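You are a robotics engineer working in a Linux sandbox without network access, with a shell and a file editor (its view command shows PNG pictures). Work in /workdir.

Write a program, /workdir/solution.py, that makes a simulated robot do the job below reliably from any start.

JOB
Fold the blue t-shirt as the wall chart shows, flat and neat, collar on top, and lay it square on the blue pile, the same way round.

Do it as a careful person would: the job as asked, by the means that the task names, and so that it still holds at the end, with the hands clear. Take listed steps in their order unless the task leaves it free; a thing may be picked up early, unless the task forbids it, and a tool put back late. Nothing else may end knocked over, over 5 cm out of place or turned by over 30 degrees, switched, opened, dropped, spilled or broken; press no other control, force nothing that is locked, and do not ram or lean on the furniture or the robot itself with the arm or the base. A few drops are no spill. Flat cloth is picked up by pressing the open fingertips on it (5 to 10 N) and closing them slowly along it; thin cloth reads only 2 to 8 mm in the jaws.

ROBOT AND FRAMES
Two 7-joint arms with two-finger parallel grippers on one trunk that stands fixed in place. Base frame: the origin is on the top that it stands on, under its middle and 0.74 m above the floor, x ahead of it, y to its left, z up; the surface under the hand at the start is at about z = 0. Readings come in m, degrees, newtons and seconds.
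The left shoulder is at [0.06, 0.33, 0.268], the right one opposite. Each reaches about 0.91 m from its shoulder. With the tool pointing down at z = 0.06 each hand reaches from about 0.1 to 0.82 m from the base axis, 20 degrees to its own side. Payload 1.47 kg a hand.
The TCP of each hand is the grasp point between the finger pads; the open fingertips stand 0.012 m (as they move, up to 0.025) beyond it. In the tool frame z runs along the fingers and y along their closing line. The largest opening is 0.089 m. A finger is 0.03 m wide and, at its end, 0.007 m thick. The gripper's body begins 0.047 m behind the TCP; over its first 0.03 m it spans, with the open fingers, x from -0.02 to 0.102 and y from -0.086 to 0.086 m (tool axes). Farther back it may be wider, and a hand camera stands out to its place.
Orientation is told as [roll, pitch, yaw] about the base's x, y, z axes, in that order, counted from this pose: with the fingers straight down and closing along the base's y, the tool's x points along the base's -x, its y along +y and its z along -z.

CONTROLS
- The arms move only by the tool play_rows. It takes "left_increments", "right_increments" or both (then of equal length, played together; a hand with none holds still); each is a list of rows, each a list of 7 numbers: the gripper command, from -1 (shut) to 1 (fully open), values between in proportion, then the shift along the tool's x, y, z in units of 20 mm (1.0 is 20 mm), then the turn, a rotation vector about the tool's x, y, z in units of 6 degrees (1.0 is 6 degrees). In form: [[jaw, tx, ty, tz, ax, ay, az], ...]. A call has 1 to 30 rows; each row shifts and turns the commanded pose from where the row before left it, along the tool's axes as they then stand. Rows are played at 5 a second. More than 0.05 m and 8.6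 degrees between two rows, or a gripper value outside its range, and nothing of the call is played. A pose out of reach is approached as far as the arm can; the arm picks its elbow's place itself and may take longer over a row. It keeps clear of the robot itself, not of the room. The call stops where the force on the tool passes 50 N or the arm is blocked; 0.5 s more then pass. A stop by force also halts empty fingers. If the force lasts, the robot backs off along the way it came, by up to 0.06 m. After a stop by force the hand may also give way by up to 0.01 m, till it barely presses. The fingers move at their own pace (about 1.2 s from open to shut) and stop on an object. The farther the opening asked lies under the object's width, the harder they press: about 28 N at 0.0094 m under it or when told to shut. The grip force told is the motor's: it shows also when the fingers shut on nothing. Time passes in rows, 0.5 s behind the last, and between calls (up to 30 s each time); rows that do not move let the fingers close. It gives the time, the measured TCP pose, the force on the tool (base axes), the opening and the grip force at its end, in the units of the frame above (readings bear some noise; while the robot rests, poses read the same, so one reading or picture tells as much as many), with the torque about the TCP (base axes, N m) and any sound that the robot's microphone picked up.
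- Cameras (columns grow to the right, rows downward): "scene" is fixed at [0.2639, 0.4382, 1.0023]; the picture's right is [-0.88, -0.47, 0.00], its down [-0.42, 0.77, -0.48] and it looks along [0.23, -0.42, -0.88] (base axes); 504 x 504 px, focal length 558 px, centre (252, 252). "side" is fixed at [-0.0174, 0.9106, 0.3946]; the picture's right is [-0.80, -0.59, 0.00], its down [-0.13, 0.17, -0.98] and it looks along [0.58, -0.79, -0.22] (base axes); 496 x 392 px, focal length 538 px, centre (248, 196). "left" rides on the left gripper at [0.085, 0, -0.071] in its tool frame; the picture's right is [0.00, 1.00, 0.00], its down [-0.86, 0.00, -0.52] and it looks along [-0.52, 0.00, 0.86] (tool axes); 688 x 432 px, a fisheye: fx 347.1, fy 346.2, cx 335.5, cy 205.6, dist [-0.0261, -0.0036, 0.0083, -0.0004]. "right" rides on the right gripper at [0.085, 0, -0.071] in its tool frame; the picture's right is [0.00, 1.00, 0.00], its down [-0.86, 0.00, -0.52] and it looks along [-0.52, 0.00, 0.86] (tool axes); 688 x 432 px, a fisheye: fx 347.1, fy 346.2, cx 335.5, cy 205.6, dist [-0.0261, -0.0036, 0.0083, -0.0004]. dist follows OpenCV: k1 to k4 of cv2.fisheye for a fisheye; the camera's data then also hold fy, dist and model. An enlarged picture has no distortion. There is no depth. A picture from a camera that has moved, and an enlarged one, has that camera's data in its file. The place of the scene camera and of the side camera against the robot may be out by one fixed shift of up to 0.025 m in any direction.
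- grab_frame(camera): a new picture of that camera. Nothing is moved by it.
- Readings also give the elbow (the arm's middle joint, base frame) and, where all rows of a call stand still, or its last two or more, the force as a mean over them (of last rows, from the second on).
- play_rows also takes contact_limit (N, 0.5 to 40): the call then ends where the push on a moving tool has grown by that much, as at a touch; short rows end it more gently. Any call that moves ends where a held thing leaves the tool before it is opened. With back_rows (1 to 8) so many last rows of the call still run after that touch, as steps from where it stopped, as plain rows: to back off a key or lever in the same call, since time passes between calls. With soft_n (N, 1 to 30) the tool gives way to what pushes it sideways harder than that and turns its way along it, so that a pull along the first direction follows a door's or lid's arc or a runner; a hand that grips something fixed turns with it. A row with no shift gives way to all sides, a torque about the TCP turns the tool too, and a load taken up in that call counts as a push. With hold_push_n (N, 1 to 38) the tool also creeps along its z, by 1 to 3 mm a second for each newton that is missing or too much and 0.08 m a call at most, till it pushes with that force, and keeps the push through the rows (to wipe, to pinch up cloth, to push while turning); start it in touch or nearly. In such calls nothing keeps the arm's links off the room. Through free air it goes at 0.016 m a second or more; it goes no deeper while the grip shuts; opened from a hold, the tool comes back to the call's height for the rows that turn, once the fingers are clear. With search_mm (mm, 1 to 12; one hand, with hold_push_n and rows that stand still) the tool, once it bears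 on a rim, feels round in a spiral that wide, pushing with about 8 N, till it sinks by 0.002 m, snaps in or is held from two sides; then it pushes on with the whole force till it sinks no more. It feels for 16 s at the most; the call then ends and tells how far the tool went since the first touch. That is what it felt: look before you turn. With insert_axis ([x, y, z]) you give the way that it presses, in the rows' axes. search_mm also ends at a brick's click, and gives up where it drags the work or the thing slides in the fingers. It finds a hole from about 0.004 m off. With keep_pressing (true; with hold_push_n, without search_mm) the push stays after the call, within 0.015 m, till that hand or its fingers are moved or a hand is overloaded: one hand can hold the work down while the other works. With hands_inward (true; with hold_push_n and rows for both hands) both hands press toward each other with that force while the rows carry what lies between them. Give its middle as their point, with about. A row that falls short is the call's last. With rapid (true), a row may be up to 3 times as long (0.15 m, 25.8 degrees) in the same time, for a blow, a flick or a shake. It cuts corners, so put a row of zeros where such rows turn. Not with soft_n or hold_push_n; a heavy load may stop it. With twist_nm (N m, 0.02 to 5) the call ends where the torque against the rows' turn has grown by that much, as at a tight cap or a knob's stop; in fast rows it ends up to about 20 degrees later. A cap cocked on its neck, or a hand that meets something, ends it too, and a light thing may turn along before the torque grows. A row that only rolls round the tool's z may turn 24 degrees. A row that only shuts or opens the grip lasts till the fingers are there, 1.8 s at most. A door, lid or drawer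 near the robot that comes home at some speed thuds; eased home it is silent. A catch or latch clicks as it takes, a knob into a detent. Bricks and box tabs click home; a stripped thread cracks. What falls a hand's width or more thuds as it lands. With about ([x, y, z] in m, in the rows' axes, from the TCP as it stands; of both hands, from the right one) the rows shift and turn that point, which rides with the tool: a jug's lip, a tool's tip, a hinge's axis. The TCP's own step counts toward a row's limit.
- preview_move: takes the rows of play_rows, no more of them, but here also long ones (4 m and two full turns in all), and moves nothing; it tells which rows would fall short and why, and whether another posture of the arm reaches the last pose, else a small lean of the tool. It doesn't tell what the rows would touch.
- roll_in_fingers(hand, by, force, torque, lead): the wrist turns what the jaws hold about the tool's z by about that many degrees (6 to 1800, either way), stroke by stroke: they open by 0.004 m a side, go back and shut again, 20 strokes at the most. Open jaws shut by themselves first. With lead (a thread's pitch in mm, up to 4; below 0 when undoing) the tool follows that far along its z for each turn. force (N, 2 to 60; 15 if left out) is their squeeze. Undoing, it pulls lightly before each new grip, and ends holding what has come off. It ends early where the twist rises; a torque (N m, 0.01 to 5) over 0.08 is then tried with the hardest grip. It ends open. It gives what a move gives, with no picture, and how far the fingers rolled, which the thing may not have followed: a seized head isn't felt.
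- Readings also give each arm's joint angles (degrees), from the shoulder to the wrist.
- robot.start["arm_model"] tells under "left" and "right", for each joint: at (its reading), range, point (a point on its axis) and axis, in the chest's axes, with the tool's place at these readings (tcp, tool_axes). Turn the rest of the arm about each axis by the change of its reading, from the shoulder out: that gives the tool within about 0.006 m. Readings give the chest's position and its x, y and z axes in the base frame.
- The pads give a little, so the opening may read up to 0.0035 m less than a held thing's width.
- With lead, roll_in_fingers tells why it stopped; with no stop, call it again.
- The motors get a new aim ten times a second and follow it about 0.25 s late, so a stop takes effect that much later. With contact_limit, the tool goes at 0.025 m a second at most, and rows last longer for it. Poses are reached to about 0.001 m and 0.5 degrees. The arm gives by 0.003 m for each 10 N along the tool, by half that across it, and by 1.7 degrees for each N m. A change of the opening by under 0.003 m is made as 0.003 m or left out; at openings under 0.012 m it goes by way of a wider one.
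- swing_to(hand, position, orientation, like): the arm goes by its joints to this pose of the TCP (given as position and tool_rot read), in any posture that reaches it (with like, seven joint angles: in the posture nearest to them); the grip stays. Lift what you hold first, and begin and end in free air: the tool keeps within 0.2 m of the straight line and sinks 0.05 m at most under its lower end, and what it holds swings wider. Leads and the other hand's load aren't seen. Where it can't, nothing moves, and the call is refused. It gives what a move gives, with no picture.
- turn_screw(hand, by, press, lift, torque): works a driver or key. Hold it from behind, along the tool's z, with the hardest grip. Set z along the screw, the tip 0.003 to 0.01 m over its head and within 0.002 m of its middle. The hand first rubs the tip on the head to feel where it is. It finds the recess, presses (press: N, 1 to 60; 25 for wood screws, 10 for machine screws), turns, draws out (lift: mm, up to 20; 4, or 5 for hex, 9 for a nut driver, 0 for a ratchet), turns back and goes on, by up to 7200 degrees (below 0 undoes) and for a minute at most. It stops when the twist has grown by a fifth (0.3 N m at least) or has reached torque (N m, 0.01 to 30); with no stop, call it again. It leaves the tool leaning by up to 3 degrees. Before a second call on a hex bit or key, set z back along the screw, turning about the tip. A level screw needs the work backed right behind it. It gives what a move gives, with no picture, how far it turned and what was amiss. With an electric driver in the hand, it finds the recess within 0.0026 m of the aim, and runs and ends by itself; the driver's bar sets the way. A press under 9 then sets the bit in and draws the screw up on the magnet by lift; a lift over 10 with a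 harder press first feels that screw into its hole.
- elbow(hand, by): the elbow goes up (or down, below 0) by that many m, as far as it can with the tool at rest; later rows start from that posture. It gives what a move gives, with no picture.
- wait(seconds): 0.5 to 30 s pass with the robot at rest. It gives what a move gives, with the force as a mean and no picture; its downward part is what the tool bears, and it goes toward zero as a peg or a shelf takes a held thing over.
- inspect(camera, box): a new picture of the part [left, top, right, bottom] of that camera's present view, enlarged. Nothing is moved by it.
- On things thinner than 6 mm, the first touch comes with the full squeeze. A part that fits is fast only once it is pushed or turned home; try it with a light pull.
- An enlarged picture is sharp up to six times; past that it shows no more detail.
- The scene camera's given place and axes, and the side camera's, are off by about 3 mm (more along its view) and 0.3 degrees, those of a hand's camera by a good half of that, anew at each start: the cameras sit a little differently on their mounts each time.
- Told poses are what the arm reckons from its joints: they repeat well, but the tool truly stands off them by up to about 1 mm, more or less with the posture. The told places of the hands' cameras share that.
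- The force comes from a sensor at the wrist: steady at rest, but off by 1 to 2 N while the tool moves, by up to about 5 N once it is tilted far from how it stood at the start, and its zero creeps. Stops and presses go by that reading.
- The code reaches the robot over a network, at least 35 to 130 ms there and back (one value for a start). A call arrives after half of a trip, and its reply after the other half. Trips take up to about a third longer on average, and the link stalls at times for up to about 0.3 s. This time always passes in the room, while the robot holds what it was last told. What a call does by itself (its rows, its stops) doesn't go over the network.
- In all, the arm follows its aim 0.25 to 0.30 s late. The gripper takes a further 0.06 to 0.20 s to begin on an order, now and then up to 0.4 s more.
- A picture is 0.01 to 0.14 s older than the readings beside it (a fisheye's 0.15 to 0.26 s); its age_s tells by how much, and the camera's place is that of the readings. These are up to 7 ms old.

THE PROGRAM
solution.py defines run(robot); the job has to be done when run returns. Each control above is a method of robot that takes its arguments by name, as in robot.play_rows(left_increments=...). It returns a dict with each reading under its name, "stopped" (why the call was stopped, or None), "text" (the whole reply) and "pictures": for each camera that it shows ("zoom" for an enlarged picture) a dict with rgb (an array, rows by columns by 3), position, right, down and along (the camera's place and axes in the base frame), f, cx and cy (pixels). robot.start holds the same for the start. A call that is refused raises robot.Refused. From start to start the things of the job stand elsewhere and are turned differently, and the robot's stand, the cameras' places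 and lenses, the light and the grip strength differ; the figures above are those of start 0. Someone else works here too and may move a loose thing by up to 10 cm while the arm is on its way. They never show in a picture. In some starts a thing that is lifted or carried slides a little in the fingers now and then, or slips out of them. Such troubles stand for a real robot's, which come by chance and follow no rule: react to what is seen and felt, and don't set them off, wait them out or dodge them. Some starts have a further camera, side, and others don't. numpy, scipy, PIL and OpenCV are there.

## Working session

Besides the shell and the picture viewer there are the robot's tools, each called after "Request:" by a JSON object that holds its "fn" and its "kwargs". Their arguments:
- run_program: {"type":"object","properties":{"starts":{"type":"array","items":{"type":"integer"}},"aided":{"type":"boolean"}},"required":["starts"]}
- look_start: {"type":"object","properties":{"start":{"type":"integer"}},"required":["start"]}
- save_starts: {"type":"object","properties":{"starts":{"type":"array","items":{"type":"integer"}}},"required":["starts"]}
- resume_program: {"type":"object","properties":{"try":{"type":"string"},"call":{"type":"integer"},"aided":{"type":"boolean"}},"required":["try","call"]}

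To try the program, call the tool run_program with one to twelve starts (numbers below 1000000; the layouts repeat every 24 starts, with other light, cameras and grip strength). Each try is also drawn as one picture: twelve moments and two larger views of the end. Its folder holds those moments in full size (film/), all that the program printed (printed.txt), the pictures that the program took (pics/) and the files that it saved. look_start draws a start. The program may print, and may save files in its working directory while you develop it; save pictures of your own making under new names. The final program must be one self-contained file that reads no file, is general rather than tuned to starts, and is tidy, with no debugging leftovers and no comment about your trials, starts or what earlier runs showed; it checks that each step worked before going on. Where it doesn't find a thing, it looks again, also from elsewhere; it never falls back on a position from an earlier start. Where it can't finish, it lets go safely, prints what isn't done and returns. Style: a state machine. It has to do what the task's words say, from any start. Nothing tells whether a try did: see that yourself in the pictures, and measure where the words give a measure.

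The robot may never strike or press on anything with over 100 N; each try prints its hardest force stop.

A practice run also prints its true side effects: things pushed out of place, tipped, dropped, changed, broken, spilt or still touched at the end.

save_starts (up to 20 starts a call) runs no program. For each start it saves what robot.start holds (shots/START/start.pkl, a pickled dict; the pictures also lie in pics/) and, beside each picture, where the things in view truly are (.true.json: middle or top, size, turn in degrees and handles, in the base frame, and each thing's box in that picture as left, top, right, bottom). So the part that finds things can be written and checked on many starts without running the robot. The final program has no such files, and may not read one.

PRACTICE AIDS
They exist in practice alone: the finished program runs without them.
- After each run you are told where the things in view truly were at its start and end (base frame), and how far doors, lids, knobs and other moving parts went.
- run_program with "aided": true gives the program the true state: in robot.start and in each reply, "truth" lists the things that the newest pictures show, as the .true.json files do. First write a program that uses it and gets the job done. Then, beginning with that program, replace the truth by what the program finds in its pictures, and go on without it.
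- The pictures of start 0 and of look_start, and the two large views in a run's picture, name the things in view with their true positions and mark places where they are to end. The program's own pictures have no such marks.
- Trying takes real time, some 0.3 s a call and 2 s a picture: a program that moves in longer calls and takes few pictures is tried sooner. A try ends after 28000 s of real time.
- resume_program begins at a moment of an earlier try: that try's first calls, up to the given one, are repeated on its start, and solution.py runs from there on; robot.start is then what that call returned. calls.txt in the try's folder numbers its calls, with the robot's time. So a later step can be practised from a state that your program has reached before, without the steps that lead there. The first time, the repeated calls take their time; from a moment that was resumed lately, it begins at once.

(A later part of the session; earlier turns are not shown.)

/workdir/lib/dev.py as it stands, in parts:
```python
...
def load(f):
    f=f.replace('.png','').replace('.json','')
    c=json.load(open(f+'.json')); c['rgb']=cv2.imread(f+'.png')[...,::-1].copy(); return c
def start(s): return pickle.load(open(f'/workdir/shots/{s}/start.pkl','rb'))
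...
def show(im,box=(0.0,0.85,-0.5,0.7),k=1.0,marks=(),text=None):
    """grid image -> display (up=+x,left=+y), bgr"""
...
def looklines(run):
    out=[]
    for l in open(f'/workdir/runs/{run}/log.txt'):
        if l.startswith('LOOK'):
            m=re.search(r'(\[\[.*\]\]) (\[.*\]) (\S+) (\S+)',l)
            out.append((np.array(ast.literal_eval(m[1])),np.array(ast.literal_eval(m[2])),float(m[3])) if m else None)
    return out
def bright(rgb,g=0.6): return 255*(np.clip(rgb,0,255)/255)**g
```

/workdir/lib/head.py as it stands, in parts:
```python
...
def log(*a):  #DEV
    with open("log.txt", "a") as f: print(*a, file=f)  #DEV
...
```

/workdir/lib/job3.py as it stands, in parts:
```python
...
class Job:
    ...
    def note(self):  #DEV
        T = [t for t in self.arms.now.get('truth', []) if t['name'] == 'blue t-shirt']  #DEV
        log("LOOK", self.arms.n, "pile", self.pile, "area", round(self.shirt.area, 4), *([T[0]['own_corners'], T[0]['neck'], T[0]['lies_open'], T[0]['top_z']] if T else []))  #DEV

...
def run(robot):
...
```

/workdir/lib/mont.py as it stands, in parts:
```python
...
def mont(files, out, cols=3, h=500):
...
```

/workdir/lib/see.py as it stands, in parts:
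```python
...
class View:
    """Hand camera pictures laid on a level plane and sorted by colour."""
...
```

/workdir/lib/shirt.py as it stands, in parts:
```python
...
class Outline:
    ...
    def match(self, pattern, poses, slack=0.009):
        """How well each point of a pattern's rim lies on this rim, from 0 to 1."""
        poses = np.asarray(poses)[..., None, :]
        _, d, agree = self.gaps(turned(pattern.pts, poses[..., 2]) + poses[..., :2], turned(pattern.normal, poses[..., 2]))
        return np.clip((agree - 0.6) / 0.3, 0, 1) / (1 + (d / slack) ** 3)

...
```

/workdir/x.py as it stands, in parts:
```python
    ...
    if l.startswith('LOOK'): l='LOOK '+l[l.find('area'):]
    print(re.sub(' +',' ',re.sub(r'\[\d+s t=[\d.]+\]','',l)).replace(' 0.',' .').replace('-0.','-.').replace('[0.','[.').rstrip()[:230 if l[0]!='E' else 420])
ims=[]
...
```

```bash
cd /workdir; cat runs/016_start42/pics/018_left.json; echo; head -30 runs/016_start42/calls.txt | cut -c1-150; grep '^#' runs/016_start42/log.txt | head -16 | cut -c1-200; tail -22 runs/016_start42/log.txt | cut -c1-260
```

```text
{"position": [0.3401, 0.1804, 0.5601], "right": [0.0047, -1.0, -0.0067], "down": [-0.9963, -0.0042, -0.0859], "along": [0.0858, 0.0071, -0.9962], "f": 347.1, "cx": 335.5, "cy": 205.6, "fy": 346.2, "dist": [-0.0261, -0.0036, 0.0083, -0.0004], "model": "fisheye", "age_s": 0.178}
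1 2.3 s play_rows
2 4.8 s play_rows
3 6.7 s play_rows
4 6.8 s grab_frame
5 8.5 s play_rows
6 8.7 s grab_frame
7 10.0 s play_rows
8 13.0 s play_rows
9 13.1 s grab_frame
10 14.8 s play_rows
11 15.0 s grab_frame
12 16.5 s play_rows
13 17.6 s play_rows
14 25.9 s play_rows
15 26.1 s grab_frame
16 27.8 s play_rows
17 27.9 s grab_frame
18 29.2 s play_rows
19 30.0 s preview_move
20 31.3 s play_rows
21 34.0 s play_rows
22 35.1 s play_rows
23 37.4 s play_rows
24 41.6 s play_rows
25 46.5 s play_rows
26 47.9 s play_rows
27 49.1 s play_rows
28 51.4 s play_rows
29 52.5 s play_rows
30 54.4 s play_rows
#1 [2s t=2.3] survey/spin  | l [0.358 0.293 0.315] [-29   0   0] F[-0.3, 0.2, 0.1] w88.8 | r [ 0.384 -0.077  0.32 ] [39  0  0] F[-0.1, 0.0, -0.2] w88.8
#2 [5s t=4.8] survey  | l [0.269 0.241 0.38 ] [0 0 0] F[-0.1, 0.2, 0.2] w88.8 | r [ 0.301 -0.24   0.381] [0 0 0] F[0.2, 0.0, 0.0] w88.8
#3 [7s t=6.7] survey/pictures  | l [0.327 0.18  0.433] [ 0 36  0] F[-0.4, -0.4, 0.2] w88.8 | r [ 0.302 -0.24   0.38 ] [0 0 0] F[0.1, 0.1, 0.2] w88.8
#5 [13s t=8.5] survey/pictures  | l [0.27  0.18  0.453] [0 8 0] F[-0.5, 0.1, 0.0] w88.8 | r [ 0.302 -0.24   0.38 ] [0 0 0] F[0.1, 0.1, 0.0] w88.8
#7 [17s t=10.0] pictures/rest  | l [0.27  0.239 0.379] [19  0  0] F[-0.1, 0.1, 0.0] w88.8 | r [ 0.302 -0.24   0.38 ] [0 0 0] F[0.1, 0.1, 0.1] w88.8
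#8 [20s t=13.0] survey/pictures  | l [0.27  0.239 0.38 ] [18  0  0] F[-0.1, 0.2, 0.0] w88.8 | r [ 0.327 -0.151  0.432] [ 0 36  0] F[0.3, 0.1, -0.1] w88.8
#10 [25s t=14.8] survey/pictures  | l [0.27  0.239 0.38 ] [18  0  0] F[-0.2, 0.0, -0.1] w88.8 | r [ 0.269 -0.151  0.454] [0 8 0] F[0.0, 0.2, 0.1] w88.8
#12 [29s t=16.5] pictures/rest  | l [0.27  0.239 0.38 ] [18  0  0] F[-0.2, 0.1, 0.0] w88.8 | r [ 0.3   -0.24   0.379] [-26   0   0] F[0.2, 0.1, 0.2] w88.8
#13 [30s t=17.6] rest/spin  | l [0.27  0.239 0.38 ] [0 0 0] F[-0.1, 0.1, -0.2] w88.8 | r [ 0.3   -0.239  0.379] [0 0 0] F[0.1, 0.0, 0.1] w88.8
#14 [57s t=25.9] look/pictures  | l [0.327 0.18  0.433] [ 0 36  1] F[-0.2, -0.3, 0.4] w88.8 | r [ 0.3   -0.239  0.379] [0 0 0] F[0.1, -0.1, 0.0] w88.8
#16 [61s t=27.8] look/pictures  | l [0.269 0.181 0.454] [0 8 0] F[-0.4, -0.1, 0.3] w88.8 | r [ 0.3   -0.239  0.379] [0 0 0] F[0.1, 0.0, 0.2] w88.8
#18 [64s t=29.2] pictures/rest  | l [0.27  0.24  0.379] [18  0  0] F[0.0, 0.1, -0.2] w88.8 | r [ 0.3   -0.239  0.379] [0 0 0] F[0.0, -0.2, 0.3] w88.8
#20 [69s t=31.3] take/spin  | l [0.27 0.24 0.38] [-38   0   0] F[0.1, 0.2, 0.1] w88.8 | r [ 0.3   -0.239  0.379] [0 0 0] F[0.0, 0.1, 0.0] w88.8
#21 [78s t=34.0] lay/take  | l [0.379 0.022 0.028] [-57   0   0] F[0.0, 0.2, -0.3] w39.6 | r [ 0.3   -0.239  0.379] [0 0 0] F[0.1, 0.0, -0.1] w88.8
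#22 [95s t=35.1] lay/take  | l [0.38  0.022 0.007] [-57   1   0] F[-0.9, 0.9, 5.3] w40.0 | r [ 0.3   -0.239  0.379] [0 0 0] F[-0.2, -0.1, 0.0] w88.8
#23 [148s t=37.4] lay/take  | l [0.386 0.025 0.007] [-57   1   0] F[-0.3, 0.6, 7.3] w6.0 | r [ 0.3   -0.239  0.379] [0 0 0] F[0.2, -0.1, 0.1] w88.8
#143 [1650s t=269.9] pictures/rest  | l [0.568 0.268 0.137] [-6  0  0] F[-0.4, -0.1, 0.4] w88.8 | r [0.342 0.31  0.124] [-6  4  0] F[0.0, -0.2, -0.2] w88.4
   short 0.6159 [array([-10.,  12.,  18., 113.,  -5.,  55.,   4.]), array([-116.,  -81.,  122.,   -4.,   55.,  100.,   72.])]
#144 [1651s t=270.8] pictures/rest  | l [0.569 0.268 0.15 ] [-7  0  0] F[-0.3, -0.6, 0.3] w88.8 | r [0.343 0.31  0.124] [-6  4  0] F[0.0, -0.1, -0.2] w88.4
#145 [1654s t=272.5] pictures/rest  | l [0.429 0.255 0.257] [-15   0   0] F[-0.8, -0.6, 0.7] w88.8 | r [0.342 0.31  0.124] [-6  4  0] F[0.2, -0.4, -0.2] w88.4
   short 0.202 [array([ -9., -21.,  18., 128.,   6.,  72.,  -9.])]
#146 [1655s t=273.6] pictures/rest  | l [0.429 0.255 0.257] [-15   0   0] F[-0.8, -0.6, 0.4] w88.8 | r [0.343 0.31  0.149] [ 8  4 -1] F[0.5, -0.2, -0.5] w88.4
#147 [1657s t=275.0] pictures/rest  | l [0.429 0.255 0.257] [-15   0   0] F[0.5, -2.4, 1.0] w88.8 | r [0.342 0.301 0.154] [ 8  4 -1] F[-1.0, 1.9, -0.7] w88.4
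   short 0.5955 [array([-116.,  -78.,  122.,   -3.,   55.,  103.,   58.])]
#148 [1659s t=275.9] pictures/rest  | l [0.429 0.255 0.257] [-13   0   0] F[0.9, -2.7, 0.3] w88.8 | r [0.342 0.301 0.154] [ 8  4 -1] F[-1.2, 2.1, -0.2] w88.4
#149 [1660s t=276.8] pictures/rest  | l [0.413 0.254 0.27 ] [-14   0   0] F[-0.2, -0.3, 0.5] w88.8 | r [0.343 0.301 0.154] [ 8  4 -1] F[-0.1, -0.1, -0.2] w88.4
   short 0.182 [array([ -8., -24.,  17., 128.,   7.,  75.,  -8.])]
#150 [1661s t=277.9] pictures/rest  | l [0.412 0.254 0.269] [-14   0   0] F[-0.3, -0.2, 0.4] w88.8 | r [0.342 0.301 0.155] [19  4 -1] F[0.1, -0.2, -0.3] w88.4
#151 [1663s t=278.8] pictures/rest  | l [0.412 0.254 0.269] [-14   0   0] F[-0.2, -0.2, 0.3] w88.8 | r [0.342 0.301 0.154] [19  4 -1] F[0.2, -0.2, -0.3] w88.4
   short 0.5955 [array([-116.,  -78.,  121.,   -3.,   56.,  103.,   47.])]
POSTURE left [-8.1, -24.2, 17.1, 128.4, 6.9, 75.0, -8.4]
   swing refused it found no way there; nothing moved
#152 [1667s t=282.2] rest/untangle  | l [0.27 0.24 0.5 ] [-180    0    0] F[-0.6, -0.2, 0.5] w88.8 | r [0.342 0.301 0.154] [19  4 -1] F[0.3, -0.2, -0.4] w88.4
#153 [1671s t=284.9] rest/untangle  | l [0.27  0.24  0.453] [-110    0    0] F[-0.6, -0.4, 0.4] w88.8 | r [0.342 0.301 0.154] [19  4 -1] F[0.1, -0.1, -0.2] w88.4
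   short 0.2321 [array([ 47., -39., -11., 107.,  -8., 112., -74.])]
POSTURE right [-115.8, -77.7, 121.2, -3.0, 55.5, 103.3, 46.7]
#154 [1677s t=288.1] rest/untangle  | l [0.27  0.24  0.453] [-110    0    0] F[-0.5, -0.7, 0.4] w88.8 | r [ 0.3  -0.24  0.38] [-180    0    0] F[0.4, -0.1, 0.0] w88.4
UNFINISHED an arm cannot get back to its resting pose
```

```bash
cd /workdir; cat > lib/runs.py <<'E'
from lib.dev import *
def pics(run):
    fs=sorted(f for f in glob.glob(f'/workdir/runs/{run}/pics/*.json') if not os.path.basename(f).startswith('000') and 'true' not in f)
    fs.sort(key=lambda f:int(os.path.basename(f).split('_')[0]))
    return [(int(os.path.basename(f).split('_')[0])-k-1,f) for k,f in enumerate(fs)]
def nums(l): return [np.array(x.replace(',',' ').split(),float) for x in re.findall(r'\[([-\d\. ,e]*)\]',l)]
def events(run):
    P=pics(run); out=[]; n=0
    for l in open(f'/workdir/runs/{run}/log.txt'):
        if l[0]=='#': n=int(l.split()[0][1:])
        if l.startswith(('LOOK','END')):
            m=re.search(r'(\[\[.*\]\]) (\[.*\]) (\S+) (\S+)',l) if l[0]=='L' else None
            T=(np.array(ast.literal_eval(m[1])),np.array(ast.literal_eval(m[2])),float(m[3]),float(m[4])) if m else None
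            if l[0]=='E':
                t=[t for t in ast.literal_eval(l[4:]) if t['name']=='blue t-shirt']
                if t: t=t[0]; T=(np.array(t['own_corners']),np.array(t['neck']),t['lies_open'],t['top_z'])
            out.append(dict(n=n,pair=[f for c,f in P if c<=n+1][-2:],T=T,lines=[l],calls=[],pile=nums(l)[0] if l[0]=='L' else out[-1]['pile']))
        elif out: out[-1]['calls' if l[0]=='#' else 'lines'].append(l); 
    return out
def tile(run,i,e,k=0.8,box=(0.05,0.78,-0.3,0.55)):
    v=View([load(f) for f in e['pair']]); T=e['T']
    marks=[(T[0][0],(0,0,255)),(T[0][1],(0,0,255)),(T[0][2],(0,255,0)),(T[0][3],(0,255,0)),(T[1],(0,255,255))] if T else []
    marks=[(p[:2],c) for p,c in marks]; a=[]; sc=''
    for l in e['lines']:
        w=l.split()
        if w[0]=='JUDGE': sc=w[1][:4]
        if w[0] in('RELAY','FOLD'): a.append(' '.join(w[1:2]) if w[0]=='RELAY' else 'F'+w[1])
        elif w[0] in('STRING','DRAW','TURN','SHIFT','LOST','MISSED','MISHAP'): a.append(w[0][:4])
    for l in e['calls']:
        if '/take' in l or ' take ' in l:
            for m in re.finditer(r'\| [lr] \[([^\]]*)\] \[[^\]]*\] F\[[^\]]*\] w([\d\.]+)',l):
                p=np.array(m[1].split(),float)
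                if float(m[2])<20 and p[2]<0.08: marks.append((p[:2],(255,255,255)))
    return show(bright(v.rgb),box=box,k=k,marks=marks,text=f'{run[9:]} i{i} #{e["n"]} {sc}\n'+' '.join(a))
E
cat > t.py <<'E'
from lib.runs import *
# t.py RUN out start[:first[:last]] ...
ims=[]; k=float(os.environ.get('K',0.75)); cols=int(os.environ.get('C',6))
for a in sys.argv[3:]:
    w=a.split(':'); run=f'{sys.argv[1]}_start{w[0]}'; E=list(enumerate(events(run)))
    if len(w)>1: E=E[int(w[1]):int(w[2])+1 if len(w)>2 else None]
    ims+=[tile(run,i,e,k) for i,e in E]
mont(ims,f'v/{sys.argv[2]}.png',cols,ims[0].shape[0])
E
python3 t.py 016 a 29:0:13 42; python3 t.py 016 b 33
```

```text
(no output)
```

View /workdir/v/a.png

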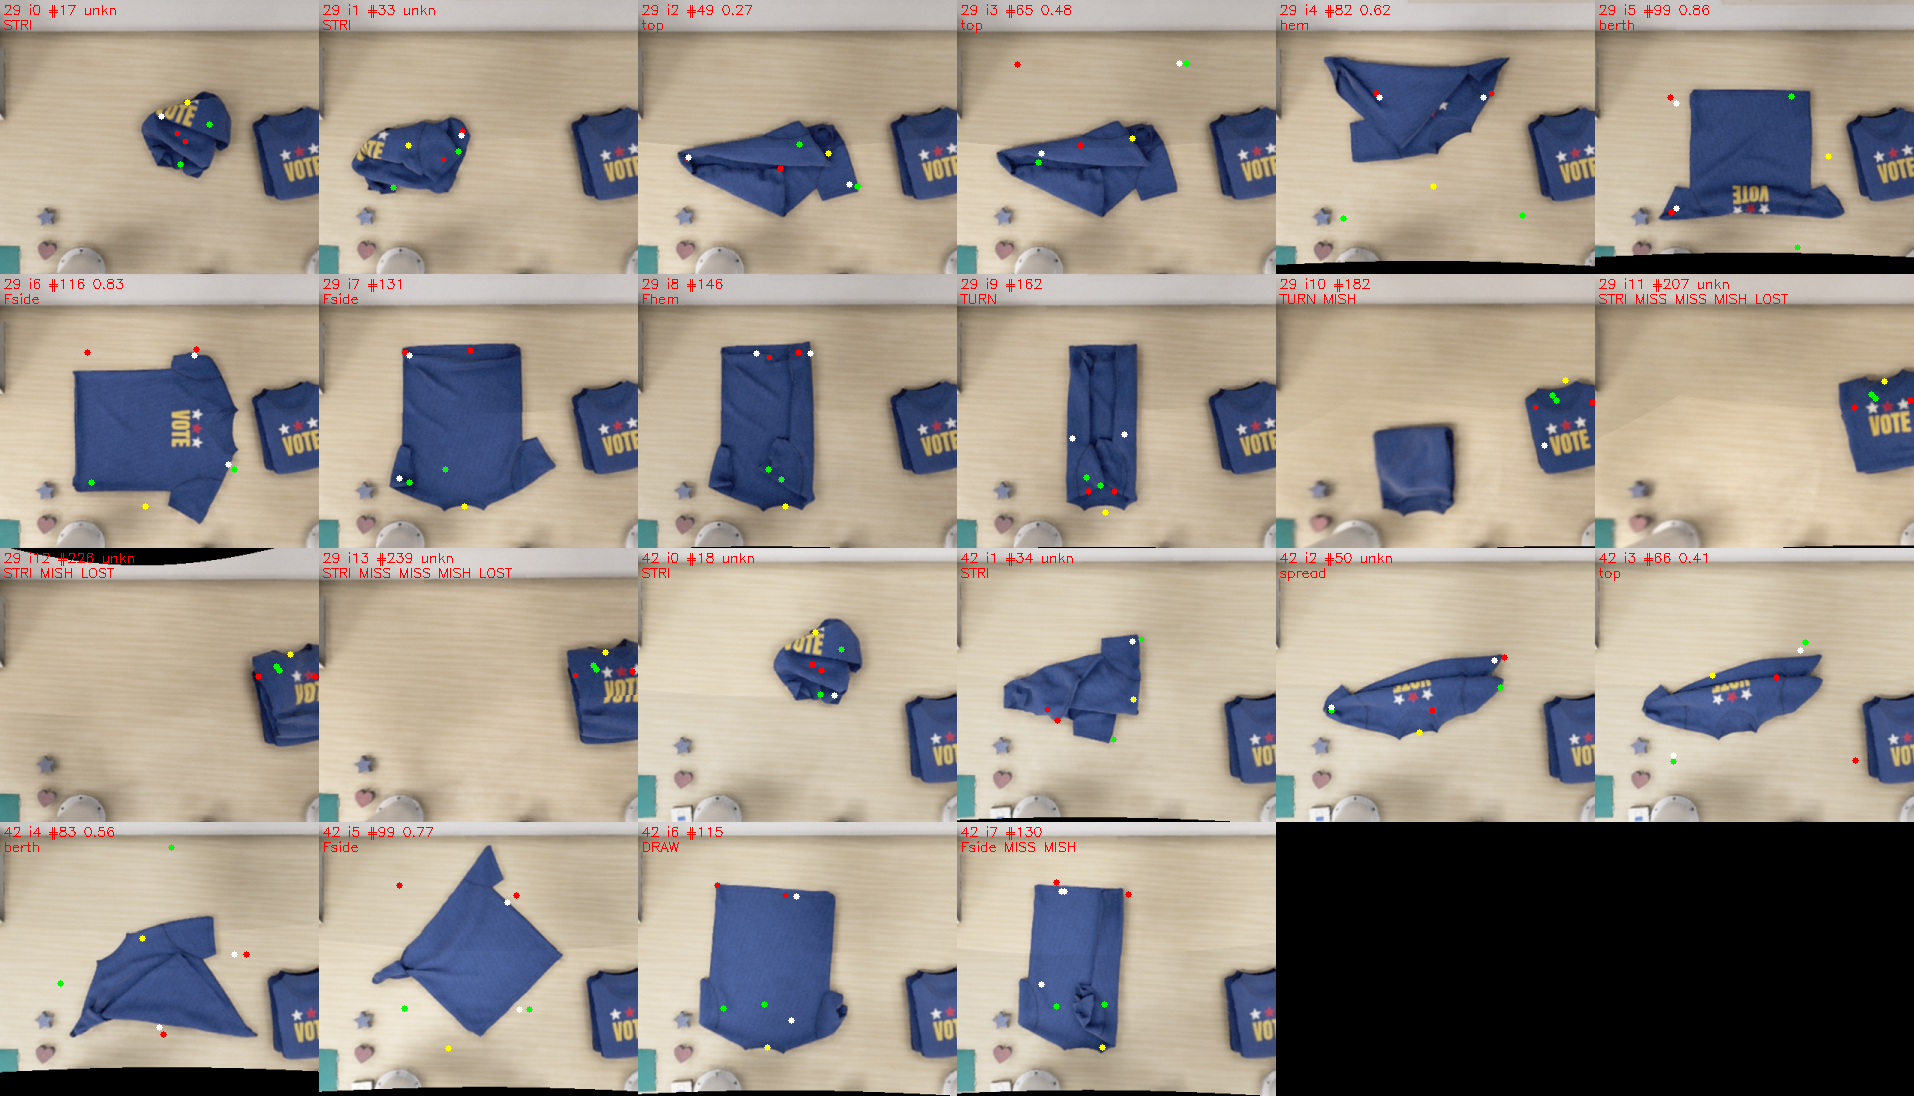

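```bash
cd /workdir; python3 - <<'E'
s=open('lib/runs.py').read()
s=s.replace("P=pics(run); out=[]; n=0","P=pics(run); out=[]; n=0; k=0")
s=s.replace("        if l[0]=='#': n=int(l.split()[0][1:])","        if l[0]=='#': n=int(l.split()[0][1:]); k+=l.split()[3].endswith('/pictures')")
s=s.replace("[f for c,f in P if c<=n+1][-2:]","[f for c,f in P[k-2:k]]")
open('lib/runs.py','w').write(s)
E
python3 - <<'E'
import sys; sys.path.insert(0,'/workdir')
from lib.runs import *
for s in (24,25,28,29,32,33,34,35,39,42,43,45):
    r=f'016_start{s}'; print(s,len(pics(r)),sum(l[0]=='#' and l.split()[3].endswith('/pictures') for l in open(f'/workdir/runs/{r}/log.txt')))
E
python3 t.py 016 a 29:0:13 42
```

```text
24 40 40
25 26 26
28 38 38
29 36 36
32 38 38
33 44 44
34 42 42
35 40 40
39 42 42
42 20 20
43 44 44
45 38 38
```

View /workdir/v/a.png

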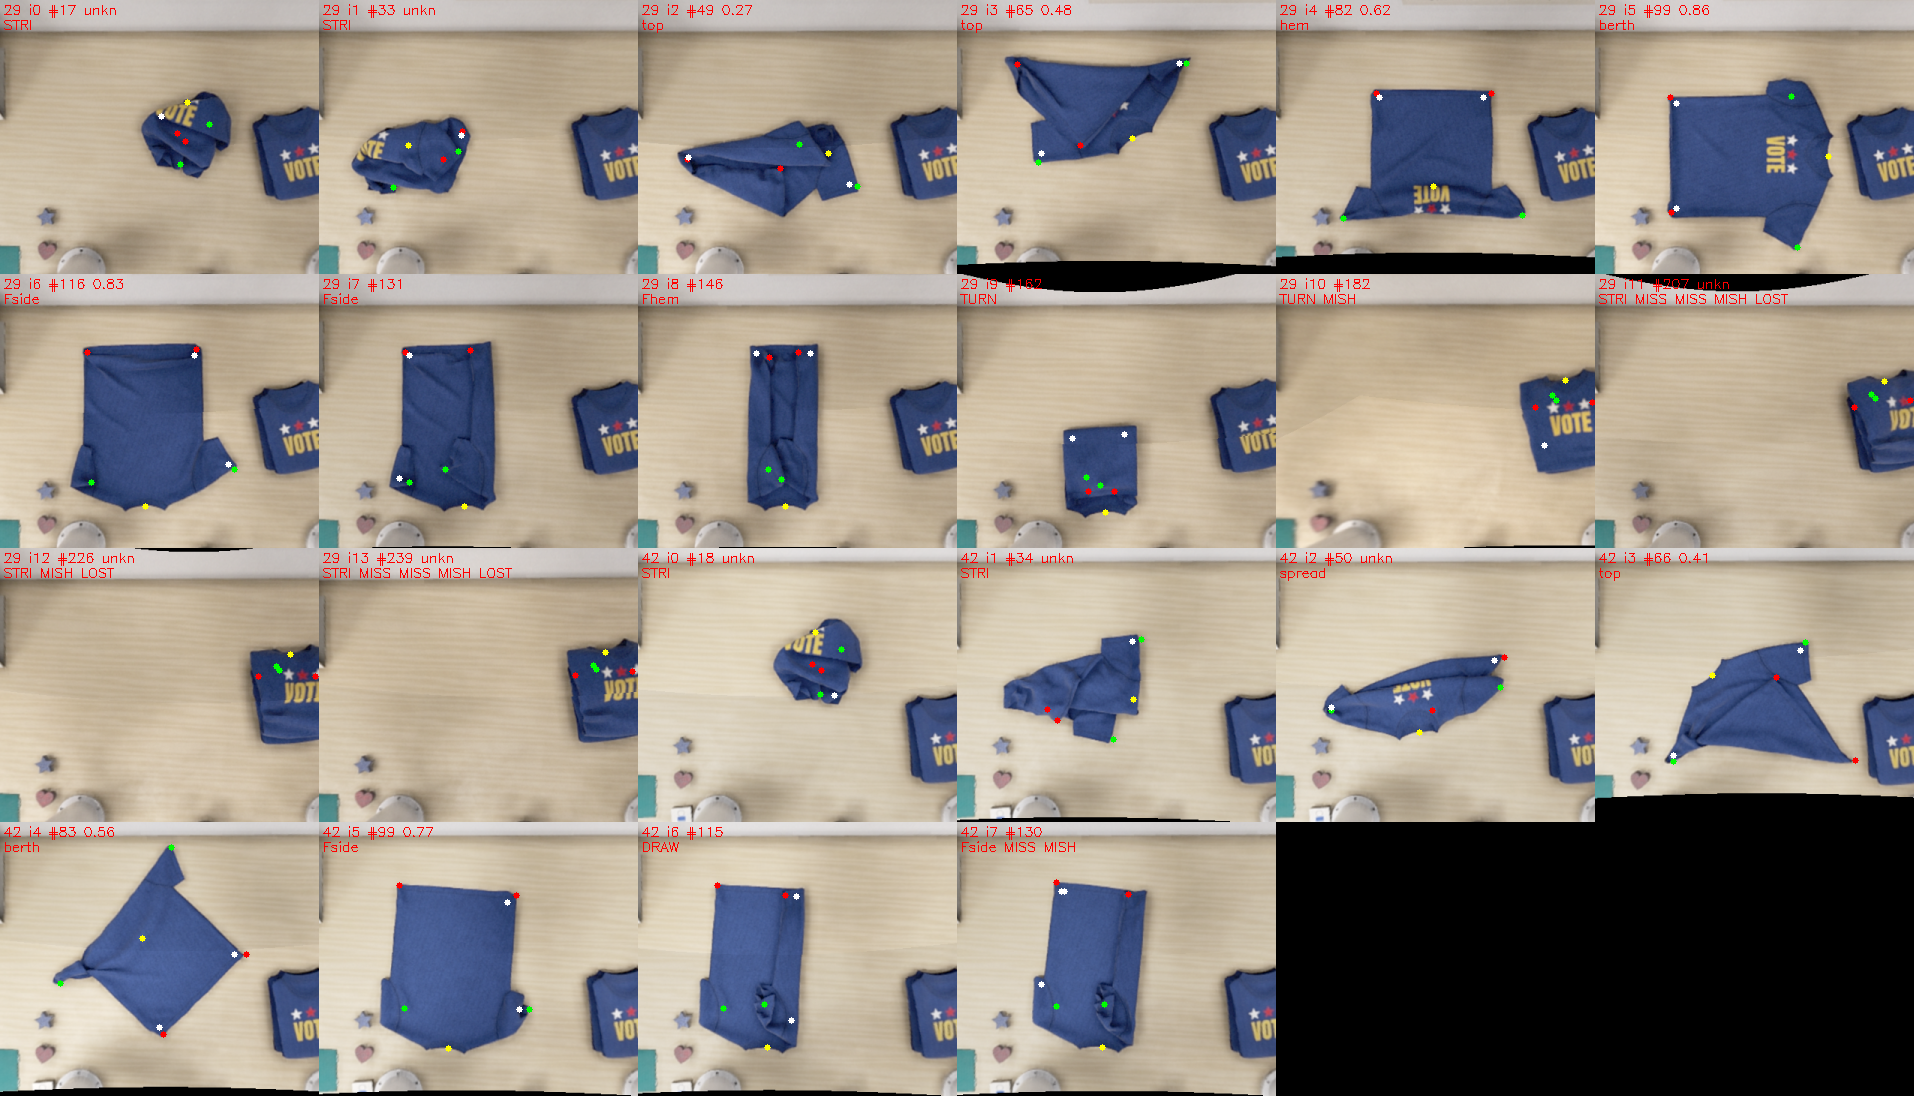

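```bash
cd /workdir; cat > lg.py <<'E'
import sys,re
# lg.py RUN start from to  (call numbers)
r=f'runs/{sys.argv[1]}_start{sys.argv[2]}/log.txt'; a,b=int(sys.argv[3]),int(sys.argv[4]); n=0; full=len(sys.argv)>5
for l in open(r):
    if l[0]=='#': n=int(l.split()[0][1:])
    if a<=n<=b:
        if l[0]=='#' and (not full or re.search(r'pictures|spin',l.split()[3]) and 'force' not in l): continue
        if 'option' in l and not full: continue
        l=re.sub(r'\[\d+s t=[\d.]+\] ','',l); l=re.sub(r'array\(|\)','',re.sub(' +',' ',l)).replace('[ ','[').replace(' ]',']')
        if l.startswith('END'): l=re.sub(r"'box.*?\], ","",l)
        print(re.sub(r'\b0\.(\d)',r'.\1',l)[:(700 if l[0]=='E' else 250)].rstrip())
E
python3 lg.py 016 29 116 207 f
```

```text
LOOK 116 pile [.37 -.228 11.532] area .141 [[.57, .317, .008], [.579, .025, .008], [.259, -.076, .002], [.222, .306, .021]] [.16, .16, .002] .96 .024
JUDGE .83 [.586 .169 -179.428] down True 0 parts [.97 .99 .98 .99] hems [.006 .152] [.008 -.155] sleeves [.322 .245] [.371 -.193]
 prospects .035 .0
 side 1 [.027 .136] [.32 .223] .223 True [.092 .092]
 side -1 [.027 .138] [.349 .168] .168 True [.092 .092]
FOLD side 1 .036 [[1.0, .0, .0], [1.0, -3.0, 2.0]] [[181.0, .0, .0], [181.0, .0, .0]]
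#119 fold_side/take | l [.271 -.078 .025] [1 0 0] F[.3, .3, -.2] w39.6 | r [.562 .012 .027] [180 0 0] F[.0, .1, .2] w39.6
#120 fold_side/take | l [.269 -.077 .003] [0 0 0] F[.1, .3, -.1] w39.6 | r [.561 .012 .003] [180 0 0] F[-.3, .1, 1.8] w39.6
#121 fold_side/take | l [.27 -.059 .002] [0 0 0] F[1.1, -.7, 4.4] w2.4 | r [.563 .031 .003] [180 0 0] F[-.2, -1.1, 6.5] w4.8
#122 fold_side/carry | l [.266 .21 .01] [0 -3 2] F[.5, .0, .1] w2.0 | r [.558 .126 .007] [181 0 0] F[.0, -.6, 2.0] w2.8
#123 fold_side/let_go | l [.265 .224 .01] [0 -3 2] F[.7, .3, .1] w28.0 | r [.558 .14 .007] [181 0 0] F[-.1, .2, 1.0] w27.6
#124 fold_side/let_go | l [.267 .233 .099] [0 -3 2] F[.4, .2, -.2] w28.0 | r [.558 .151 .096] [181 0 0] F[.0, -.1, .2] w27.6
LOOK 131 pile [.37 -.228 11.532] area .1032 [[.571, .318, .007], [.574, .144, .008], [.257, .213, .011], [.222, .307, .021]] [.16, .162, .002] .72 .028
CHECK (-1, [.586 .168 -179.039] moved [.001 .001] [.438 .241] .64 [77 78 81 83 82 82 82 82 80 77]
 side -1 [.024 .138] [.349 .171] .171 True [.099 .099]
FOLD side -1 .031 [[1.0, .0, .0], [1.0, .0, .0]] [[1.0, .0, .0], [1.0, .0, .0]]
#134 fold_side/take | l [.557 .328 .024] [1 -1 0] F[.4, .2, -.6] w40.0 | r [.231 .351 .024] [1 0 0] F[.5, .0, -.1] w40.0
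#135 fold_side/take | l [.56 .326 .004] [2 0 0] F[.5, .4, -.2] w40.0 | r [.234 .354 .005] [1 0 0] F[-.1, .3, 1.0] w40.0
#136 fold_side/take | l [.563 .307 .002] [1 0 0] F[.4, .1, 6.0] w2.8 | r [.235 .335 .003] [1 0 1] F[.2, 1.6, 6.6] w4.8
#137 fold_side/carry | l [.559 .221 .008] [1 0 0] F[.1, 1.1, 2.0] w2.8 | r [.236 .183 .01] [1 0 0] F[.6, 1.1, 3.3] w4.4
#138 fold_side/let_go | l [.559 .207 .008] [1 0 0] F[.5, 1.0, 1.1] w27.6 | r [.237 .169 .009] [1 0 0] F[.3, -.5, 3.6] w27.6
#139 fold_side/let_go | l [.559 .196 .096] [1 0 0] F[.5, .3, -.4] w27.6 | r [.236 .157 .096] [1 0 0] F[-.2, .3, .3] w27.6
LOOK 146 pile [.37 -.228 11.532] area .0759 [[.557, .199, .022], [.571, .122, .008], [.258, .202, .009], [.232, .165, .007]] [.16, .155, .002] .54 .035
CHECK ( [.586 .16 179.416] moved [-0. .008] [.433 .182] .91 [89 90 90 90 91 89 90 90 90 89] [87 86 86 90 91 91 90 90 92 91]
 way .026 (np.float64(.026, [[90.0, -10.0, .0], [90.0, -16.0, 10.0]], [[-90.0, -10.0, .0], [-84.0, .0, .0]]
FOLD hem [.433 .182] [.019 .076] [.024 -.07] .385 -.002
#149 fold_hem/take | l [.579 .231 .029] [90 -10 0] F[.8, .8, -.2] w32.0 | r [.582 .086 .029] [-90 -10 0] F[.1, -.2, -.2] w32.4
#150 fold_hem/take | l [.58 .233 .007] [90 -10 0] F[.4, .3, -.2] w32.0 | r [.584 .087 .007] [-90 -10 0] F[.1, .0, .5] w32.4
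#151 fold_hem/take | l [.566 .232 .001] [90 -9 0] F[2.2, .4, 6.5] w3.2 | r [.567 .088 .001] [-90 -10 1] F[1.2, 1.0, 6.2] w2.4
#152 fold_hem/carry | l [.198 .241 .015] [90 -16 10] F[1.4, .1, 1.3] w3.2 | r [.202 .089 .01] [-84 0 0] F[.2, .3, 1.1] w2.4
#153 fold_hem/let_go | l [.189 .24 .015] [90 -16 10] F[1.0, .4, .4] w20.0 | r [.191 .088 .011] [-84 0 0] F[.4, .1, .8] w20.4
#154 fold_hem/let_go | l [.184 .234 .101] [90 -16 10] F[.7, .5, -.1] w20.0 | r [.177 .089 .099] [-84 0 0] F[.2, .0, .2] w20.4
LOOK 162 pile [.37 -.228 11.532] area .0414 [[.2, .199, .02], [.199, .128, .016], [.237, .203, .009], [.214, .166, .007]] [.143, .153, .002] .29 .044
PACKET [.369 .171 182.765] moved [.008 -.009] [.231 .19] out .004 fill .945
 way .026 (np.float64(.026, [[-87.0, 1.0, -14.0], [-79.0, 3.0, -14.0]], [[-87.0, -1.0, 14.0], [-79.0, -3.0, 14.0]]
TURN [.369 .171 182.765] [.371 -.229 11.376]
#170 lay_packet/take | l [.36 .241 .032] [-87 0 -14] F[-.2, .4, -.3] w44.4 | r [.366 .101 .032] [-87 -1 14] F[.0, .0, .7] w45.2
#171 lay_packet/take | l [.362 .241 .01] [-87 1 -14] F[-.2, .2, 1.3] w44.8 | r [.37 .101 .01] [-87 0 14] F[.1, -.5, 4.3] w45.2
#172 lay_packet/take | l [.341 .24 .009] [-87 2 -14] F[1.7, .3, 5.9] w5.2 | r [.351 .102 .012] [-88 0 15] F[2.1, -.3, 8.6] w6.8
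#173 lay_packet/carry | l [.272 -.173 .058] [-79 3 -14] F[1.7, .1, 1.7] w3.6 | r [.3 -.317 .059] [-79 -3 13] F[1.3, 1.4, 2.2] w6.4
#174 lay_packet/let_go | l [.264 -.175 .057] [-80 2 -14] F[.2, .2, -.1] w21.6 | r [.292 -.319 .059] [-79 -3 13] F[.1, .1, .4] w22.4
#175 lay_packet/let_go | l [.262 -.166 .143] [-80 2 -14] F[.3, .3, .1] w21.6 | r [.293 -.328 .145] [-79 -3 13] F[.4, .0, .5] w22.4
END [{'name': 'blue t-shirt', 'centre': [.378, -.232, .054], 'corners': [[.26, -.157, .052], [.29, -.339, .061], [.506, -.32, .029], [.475, -.111, .042]], 'top_z': .079, 'own_corners': [[.423, -.144, .043], [.437, -.294, .047], [.442, -.2, .054], [.454, -.189, .062]], 'lies_open': .33, 'neck': [.494, -.224, .014]}, {'name': 'folded blue t-shirt', 'centre': [.368, -.229, .031], 'size': [.189, .229, .021], 'yaw': -78.0, 'tilt': 0, 'foot_top_z': [.021, .042]}, {'name': 'folded blue t-shirt', 'centre': [.379, -.217, .01], 'size': [.189, .229, .021], 'yaw': -80.0, 'tilt': 0, 'foot_top_z': [-.002, .022]}]
ONPILE [[.009, -.008, -4.262]] [-.103 -.113] [.126 .099]
 off .05 [[-.079, -.101], [.151, -.118], [.165, .072], [-.065, .089]]
 way .039 (np.float64(.039, [[-83.0, .0, .0], [-79.0, .0, .0]], [[-83.0, .0, .0], [-79.0, -2.0, -.0]]
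TURN [.301 -.249 7.115] [.371 -.229 11.376]
#185 lay_packet/take | l [.301 -.169 .067] [-82 0 -3] F[-1.0, 21.2, .8] w44.8 | r [.312 -.322 .07] [-83 0 3] F[1.8, -20.7, -.3] w45.2
 short .0134 [[107., 34., -48., 108., 34., 51., -41.], [-16., -33., 19., 169., 19., 44., 69.]]
#186 lay_packet/take | l [.301 -.168 .048] [-82 0 -2] F[-.3, 42.5, 9.1] w45.2 | r [.313 -.322 .049] [-83 1 3] F[.3, -40.7, 5.5] w45.2
 short .0128 [[105., 36., -47., 108., 35., 50., -41.], [-16., -29., 19., 171., 20., 37., 69.]]
#187 lay_packet/take | l [.322 -.167 .049] [-81 0 -2] F[-2.1, 41.7, 10.1] w6.4 | r [.336 -.319 .05] [-85 1 4] F[-7.5, -41.6, 14.6] w10.8
#188 lay_packet/carry stopped in row 3 (left hand: the force on the tool passed its limit at 55 N (the readings | l [.333 -.162 .063] [-81 -1 -2] F[1.2, 1.6, .9] w4.8 | r [.345 -.316 .061] [-84 0 3] F[1.0, -1.5, -.9] w10.0
 short .0604 [[100., 35., -46., 105., 34., 52., -43.], [27., -24., -30., 164., -15., 38., 95.]]
#189 lay_packet/carry | l [.321 -.167 .076] [-82 0 -3] F[2.0, 21.7, 3.1] w4.8 | r [.335 -.319 .077] [-83 0 3] F[-1.3, -21.2, -3.1] w10.0
 short .0116 [[104., 34., -48., 106., 34., 52., -42.], [25., -30., -28., 165., -16., 43., 95.]]
MISHAP a hand did not get where it should
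#190 recover/let_go | l [.321 -.167 .075] [-82 0 -3] F[1.2, 22.6, 2.7] w23.6 | r [.334 -.32 .077] [-83 0 3] F[-.8, -22.1, -2.5] w24.0
#191 recover/let_go | l [.322 -.17 .159] [-82 0 -4] F[-.3, 28.1, 2.3] w23.6 | r [.335 -.318 .162] [-83 0 4] F[.9, -27.6, -2.4] w24.0
 short .0395 [[95., -50., -28., 113., -25., 116., 22.], [39., -38., -6., 121., -7., 99., 94.]]
PILE MOVED [.371 -.229 11.376] [.428 -.26 8.715]
BERTHS 1500 [.58 .07 180.] .038 .000 .030 | [.52 .05 180.] .040 .000 .030 | [.54 .21 190.] .040 -.001 .017 |
LOOK 207 pile [.428 -.26 8.715] area .0105 [[.424, -.143, .043], [.442, -.293, .044], [.447, -.199, .053], [.457, -.187, .06]] [.493, -.222, .009] .31 .083
JUDGE unknown [] .307
STRING right [.309 -.379] [.16 -.21 60.] .036
```

```bash
cd /workdir; cat > fz.py <<'E'
import sys,re,glob,numpy as np
for d in sorted(glob.glob(f'runs/{sys.argv[1]}_start*')):
    prev=False; L=open(d+'/log.txt').readlines()
    for i,l in enumerate(L):
        if l[0]!='#': continue
        F=[np.array(x.split(','),float) for x in re.findall(r'F\[([^\]]*)\]',l)]
        bad=max(np.hypot(*f[:2]) for f in F)>12 or re.search('force|block',l) or (i+1<len(L) and re.match(r'\s+short 0\.(0[2-9]|[1-9])',L[i+1]))
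        if bad and not prev:
            o=l+(L[i+1] if 'short' in L[i+1] else '')
            o=re.sub(r'\[\d+s t=[\d.]+\] ','',o); o=re.sub(r'array\(|\)','',re.sub(' +',' ',o)).replace('[ ','[').replace(' ]',']').replace('\n',' ').replace('., ',' ')
            o=re.sub(r'stopped in row (\d+) \((\w+) hand: the (\w+)[^|]*',r'STOP\1 \2 \3 ',o)
            print(d.split('start')[1],re.sub(r'\b0\.(\d)',r'.\1',o))
        prev=bool(bad)
E
python3 fz.py 016
```

```text
25 #97 lay/let_go | l [.16 -.184 .058] [-10 0 0] F[.2, .0, -.4] w23.6 | r [.08 -.629 .078] [-10 0 0] F[.1, .3, -.2] w23.9  short .0429 [[55 23 26 115 -14 45 78.], [-93 -22 8 161 4 41 -79.]] 
25 #114 lay/carry STOP10 left arm | l [.369 .34 .184] [-125 11 12] F[-.2, -.6, -.1] w4.9 | r [.111 .03 .182] [-40 0 0] F[.5, .3, -.3] w3.2  short .269 [[66 -61 -45 154 -55 82 -75.], [-57 25 142 140 -17 61 136.]] 
25 #170 pictures/rest | l [.164 -.166 .104] [-98 0 0] F[.3, .2, -.3] w88.7 | r [.096 -.606 .122] [-92 0 0] F[.3, .3, .0] w88.7  short .5303 [[105 16 -29 117 9 50 -27.], [-64 -35 -19 160 -14 54 21.]] 
25 #212 pictures/rest | l [.166 -.153 .121] [-96 0 0] F[.6, -.2, .1] w88.7 | r [.094 -.603 .117] [-94 0 0] F[-.1, -.1, .3] w88.4  short .5327 [[126 16 -51 118 16 52 -30.], [-102 -35 19 162 14 53 0.]] 
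25 #218 pictures/rest STOP4 left arm | l [.249 .163 .33] [-47 0 0] F[.0, -.1, .1] w88.7 | r [.3 -.241 .382] [10 0 0] F[.0, .1, .2] w88.4  short .0995 [[86 -52 -25 132 -19 96 20.]] 
25 #221 rest/untangle stopped (left hand: the arm was blocked (forearm on something outside; the commanded pos | l [.244 .172 .34] [-62 1 0] F[.3, -.1, .3] w88.7 | r [.3 -.24 .38] [4 0 0] F[-.1, .2, .2] w88.4 
28 #194 lay/take STOP15 left force | l [.58 .465 .054] [100 0 -1] F[-.7, -.9, -.2] w39.7 | r [.617 .174 .054] [191 24 4] F[-1.3, -.5, -3.3] w39.7  short .0282 [[-139 -48 113 108 53 63 52.], [64 56 -28 72 12 37 -148.]] 
28 #207 lay/take STOP2 left force | l [.581 .466 .016] [100 1 -1] F[.0, -.3, .4] w39.9 | r [.618 .177 .02] [190 25 4] F[-.8, -.5, -.5] w40.3  short .013 [[-141 -51 117 109 57 58 49.], [64 59 -28 72 12 33 -146.]] 
28 #219 lay/take STOP15 left force | l [.58 .464 .06] [100 0 -2] F[.2, .1, .5] w39.7 | r [.618 .175 .071] [190 24 4] F[-1.9, -.6, -.7] w39.9  short .04 [[-140 -47 113 107 51 63 53.], [66 55 -31 73 14 38 -148.]] 
29 #185 lay_packet/take | l [.301 -.169 .067] [-82 0 -3] F[-1.0, 21.2, .8] w44.8 | r [.312 -.322 .07] [-83 0 3] F[1.8, -20.7, -.3] w45.2  short .0134 [[107 34 -48 108 34 51 -41.], [-16 -33 19 169 19 44 69.]] 
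29 #229 lay/take STOP9 right force | l [.269 .24 .38] [0 0 0] F[.5, .4, -.2] w88.4 | r [.299 -.327 .041] [25 -6 -2] F[-1.2, -1.4, 2.6] w40.0  short .0123 [[58 -44 -65 165 -51 58 15.]] 
29 #262 lay/take STOP3 right force | l [.271 .241 .38] [0 0 0] F[.6, .2, -.1] w88.8 | r [.289 -.134 .027] [50 0 2] F[-.9, .9, 1.8] w52.0  short .0245 [[85 -17 -52 163 -24 28 6.]] 
32 #252 fold_side/take STOP14 right force | l [.612 .301 .064] [-62 -1 0] F[-1.6, -.3, -4.5] w40.5 | r [.684 -.016 .068] [118 1 -3] F[-1.3, -.8, -.1] w40.0  short .0415 [[138 -39 -126 104 -37 58 -35.], [10 65 43 50 -43 78 -75.]] 
32 #264 lay/take STOP14 right force | l [.61 .292 .057] [103 -1 0] F[-1.5, .0, -3.5] w39.6 | r [.679 -.019 .067] [103 1 -2] F[-4.0, -.8, -.2] w39.2  short .0415 [[3 26 1 107 -0 48 107.], [-130 -64 131 55 42 76 -91.]] 
32 #276 lay/take STOP14 right force | l [.607 .29 .052] [102 -1 0] F[-1.8, -.2, -3.8] w40.0 | r [.679 -.021 .065] [103 1 -2] F[-4.9, -1.3, .6] w39.6  short .0388 [[1 26 3 108 -2 46 107.], [-130 -64 132 56 41 75 -91.]] 
33 #135 fold_hem/carry | l [.196 .157 .016] [-78 -5 3] F[-3.2, 17.7, 9.4] w3.6 | r [.232 -.006 .008] [-79 -1 1] F[6.1, -18.2, 1.4] w4.3  short .0123 [[96 -34 -60 172 -44 42 1.], [28 5 33 151 -3 24 142.]] 
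33 #161 lay_packet/take | l [.366 .186 .026] [-77 0 -2] F[.0, 20.0, -3.2] w44.9 | r [.392 .033 .025] [-78 -1 2] F[.4, -19.7, 3.5] w45.1  short .0099 [[107 -57 -88 150 -70 61 -4.], [25 21 22 125 -10 35 132.]] 
34 #181 fold_side/take | l [.578 .411 .068] [-71 0 0] F[-.1, -.1, .0] w39.5 | r [.638 .118 .077] [109 -3 8] F[.1, -.1, -.2] w39.9  short .0503 [[28 26 -40 114 22 48 -94.], [30 75 29 22 -20 83 -69.]] 
34 #183 recover/let_go | l [.579 .411 .098] [-71 0 0] F[.2, -.2, .3] w23.6 | r [.638 .115 .097] [109 -2 8] F[.1, -.4, .1] w23.9  short .0661 [[29 22 -41 112 19 52 -92.], [30 74 28 20 -20 85 -70.]] 
34 #185 recover/let_go | l [.578 .411 .153] [-71 0 0] F[.0, -.4, .2] w23.6 | r [.636 .114 .108] [109 -2 8] F[-.5, -.6, .3] w23.9  short .0552 [[31 74 28 17 -19 87 -70.]] 
34 #233 fold_hem/let_go STOP4 left arm | l [.441 .464 .065] [22 -13 -5] F[-.1, -.3, 1.1] w20.5 | r [.291 .402 .067] [22 14 7] F[.3, .1, 2.9] w20.5  short .0372 [[-25 10 6 127 -1 56 3.], [67 71 29 35 -42 70 66.]] 
35 #1 survey/spin STOP8 left force | l [.452 .43 .275] [23 4 -3] F[-.4, -1.3, -1.2] w88.8 | r [.46 -.037 .33] [40 0 0] F[.4, -.1, .1] w88.8 
35 #71 lay/take STOP2 right force | l [.47 -.053 .005] [-161 4 1] F[-.2, -.2, .1] w40.5 | r [.221 -.133 .01] [18 0 -1] F[-1.6, .3, 3.3] w40.7  short .0086 [[60 33 -17 109 9 38 -123.], [35 -16 20 172 11 25 25.]] 
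35 #202 fold_hem/take STOP11 left arm | l [.463 .088 .114] [-90 -10 0] F[.2, -.4, .7] w32.4 | r [.456 -.082 .114] [-91 -10 1] F[.6, -.6, 4.8] w31.5  short .086 [[35 13 -7 115 7 61 -65.], [-83 -44 98 112 48 78 87.]] 
35 #204 recover/let_go STOP2 left arm | l [.458 .089 .118] [-90 -11 0] F[.0, -.3, .5] w24.4 | r [.457 -.084 .122] [-91 -10 0] F[-.3, -.8, -1.2] w23.7  short .0806 [[35 13 -6 115 7 63 -65.], [-83 -44 98 112 47 80 88.]] 
39 #224 fold_side/take | l [.651 .424 .07] [-72 0 0] F[-.1, .2, -.8] w40.3 | r [.66 .111 .08] [108 -6 19] F[-.4, -1.0, .0] w39.5  short .0496 [[27 42 -46 93 35 59 -102.], [34 75 -23 23 42 82 -85.]] 
39 #226 recover/let_go | l [.65 .424 .127] [-72 0 0] F[.2, -.3, -.4] w24.4 | r [.663 .098 .125] [108 -6 19] F[-.3, -.8, -.1] w23.5  short .0378 [[28 38 -49 90 31 66 -100.], [33 71 -22 22 40 86 -84.]] 
39 #228 recover/let_go | l [.651 .424 .155] [-72 0 0] F[.2, -.2, -.4] w24.4 | r [.662 .097 .135] [108 -6 19] F[-.4, -.6, .3] w23.5  short .0278 [[31 70 -15 22 34 85 -83.]] 
42 #139 fold_side/carry | l [.59 .256 .002] [-5 0 0] F[-.5, -.2, .6] w2.8 | r [.346 .32 .005] [-5 3 -1] F[.5, .4, 1.7] w4.0  short .1402 [[-7 30 16 113 -12 39 11.], [-116 -92 123 -4 54 90 72.]] 
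42 #143 pictures/rest | l [.568 .268 .137] [-6 0 0] F[-.4, -.1, .4] w88.8 | r [.342 .31 .124] [-6 4 0] F[.0, -.2, -.2] w88.4  short .6159 [[-10 12 18 113 -5 55 4.], [-116 -81 122 -4 55 100 72.]] 
42 #145 pictures/rest | l [.429 .255 .257] [-15 0 0] F[-.8, -.6, .7] w88.8 | r [.342 .31 .124] [-6 4 0] F[.2, -.4, -.2] w88.4  short .202 [[-9 -21 18 128 6 72 -9.]] 
42 #147 pictures/rest | l [.429 .255 .257] [-15 0 0] F[.5, -2.4, 1.0] w88.8 | r [.342 .301 .154] [8 4 -1] F[-1.0, 1.9, -.7] w88.4  short .5955 [[-116 -78 122 -3 55 103 58.]] 
42 #149 pictures/rest | l [.413 .254 .27] [-14 0 0] F[-.2, -.3, .5] w88.8 | r [.343 .301 .154] [8 4 -1] F[-.1, -.1, -.2] w88.4  short .182 [[-8 -24 17 128 7 75 -8.]] 
42 #151 pictures/rest | l [.412 .254 .269] [-14 0 0] F[-.2, -.2, .3] w88.8 | r [.342 .301 .154] [19 4 -1] F[.2, -.2, -.3] w88.4  short .5955 [[-116 -78 121 -3 56 103 47.]] 
42 #153 rest/untangle | l [.27 .24 .453] [-110 0 0] F[-.6, -.4, .4] w88.8 | r [.342 .301 .154] [19 4 -1] F[.1, -.1, -.2] w88.4  short .2321 [[47 -39 -11 107 -8 112 -74.]] 
43 #147 fold_side/take | l [.614 .318 .069] [-2 0 0] F[-.1, -.4, .8] w40.0 | r [.318 .364 .08] [-2 16 -1] F[.1, .1, -.7] w40.0  short .0512 [[19 26 -19 106 11 49 -8.], [-95 -80 118 22 46 84 68.]] 
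43 #149 recover/let_go | l [.613 .319 .096] [-2 0 0] F[-.2, .0, .1] w23.9 | r [.315 .365 .09] [-2 16 0] F[.1, -.3, -.7] w23.9  short .0735 [[19 24 -20 105 10 53 -7.], [-96 -79 118 20 45 85 69.]] 
43 #151 recover/let_go | l [.614 .318 .153] [-2 0 0] F[.0, -.6, .1] w23.9 | r [.312 .362 .114] [-2 16 0] F[.1, -.1, -.5] w23.9  short .0496 [[-95 -77 117 21 45 87 69.]] 
43 #272 fold_hem/carry | l [.228 .237 .012] [80 -11 4] F[-4.7, 25.7, 6.5] w2.3 | r [.214 .072 .008] [79 -1 1] F[7.1, -26.4, -.8] w2.3  short .0138 [[52 -24 -30 173 -17 40 119.], [104 16 -34 137 22 31 -27.]] 
45 #156 lay/carry | l [.299 .436 .357] [79 -7 -4] F[.0, -.4, -.1] w4.3 | r [.267 .121 .344] [80 0 0] F[.6, .0, -.1] w2.7  short .1948 [[-30 -33 3 120 2 101 52.], [175 -27 -89 88 -27 93 5.]] 
45 #172 lay/carry | l [.5 .374 .226] [79 -1 -1] F[-.1, -.2, -.1] w5.9 | r [.457 .096 .218] [168 0 0] F[-.1, .3, -.1] w4.1  short .3955 [[-27 -6 21 119 3 67 71.], [175 -59 -89 82 -59 95 -89.]] 
```

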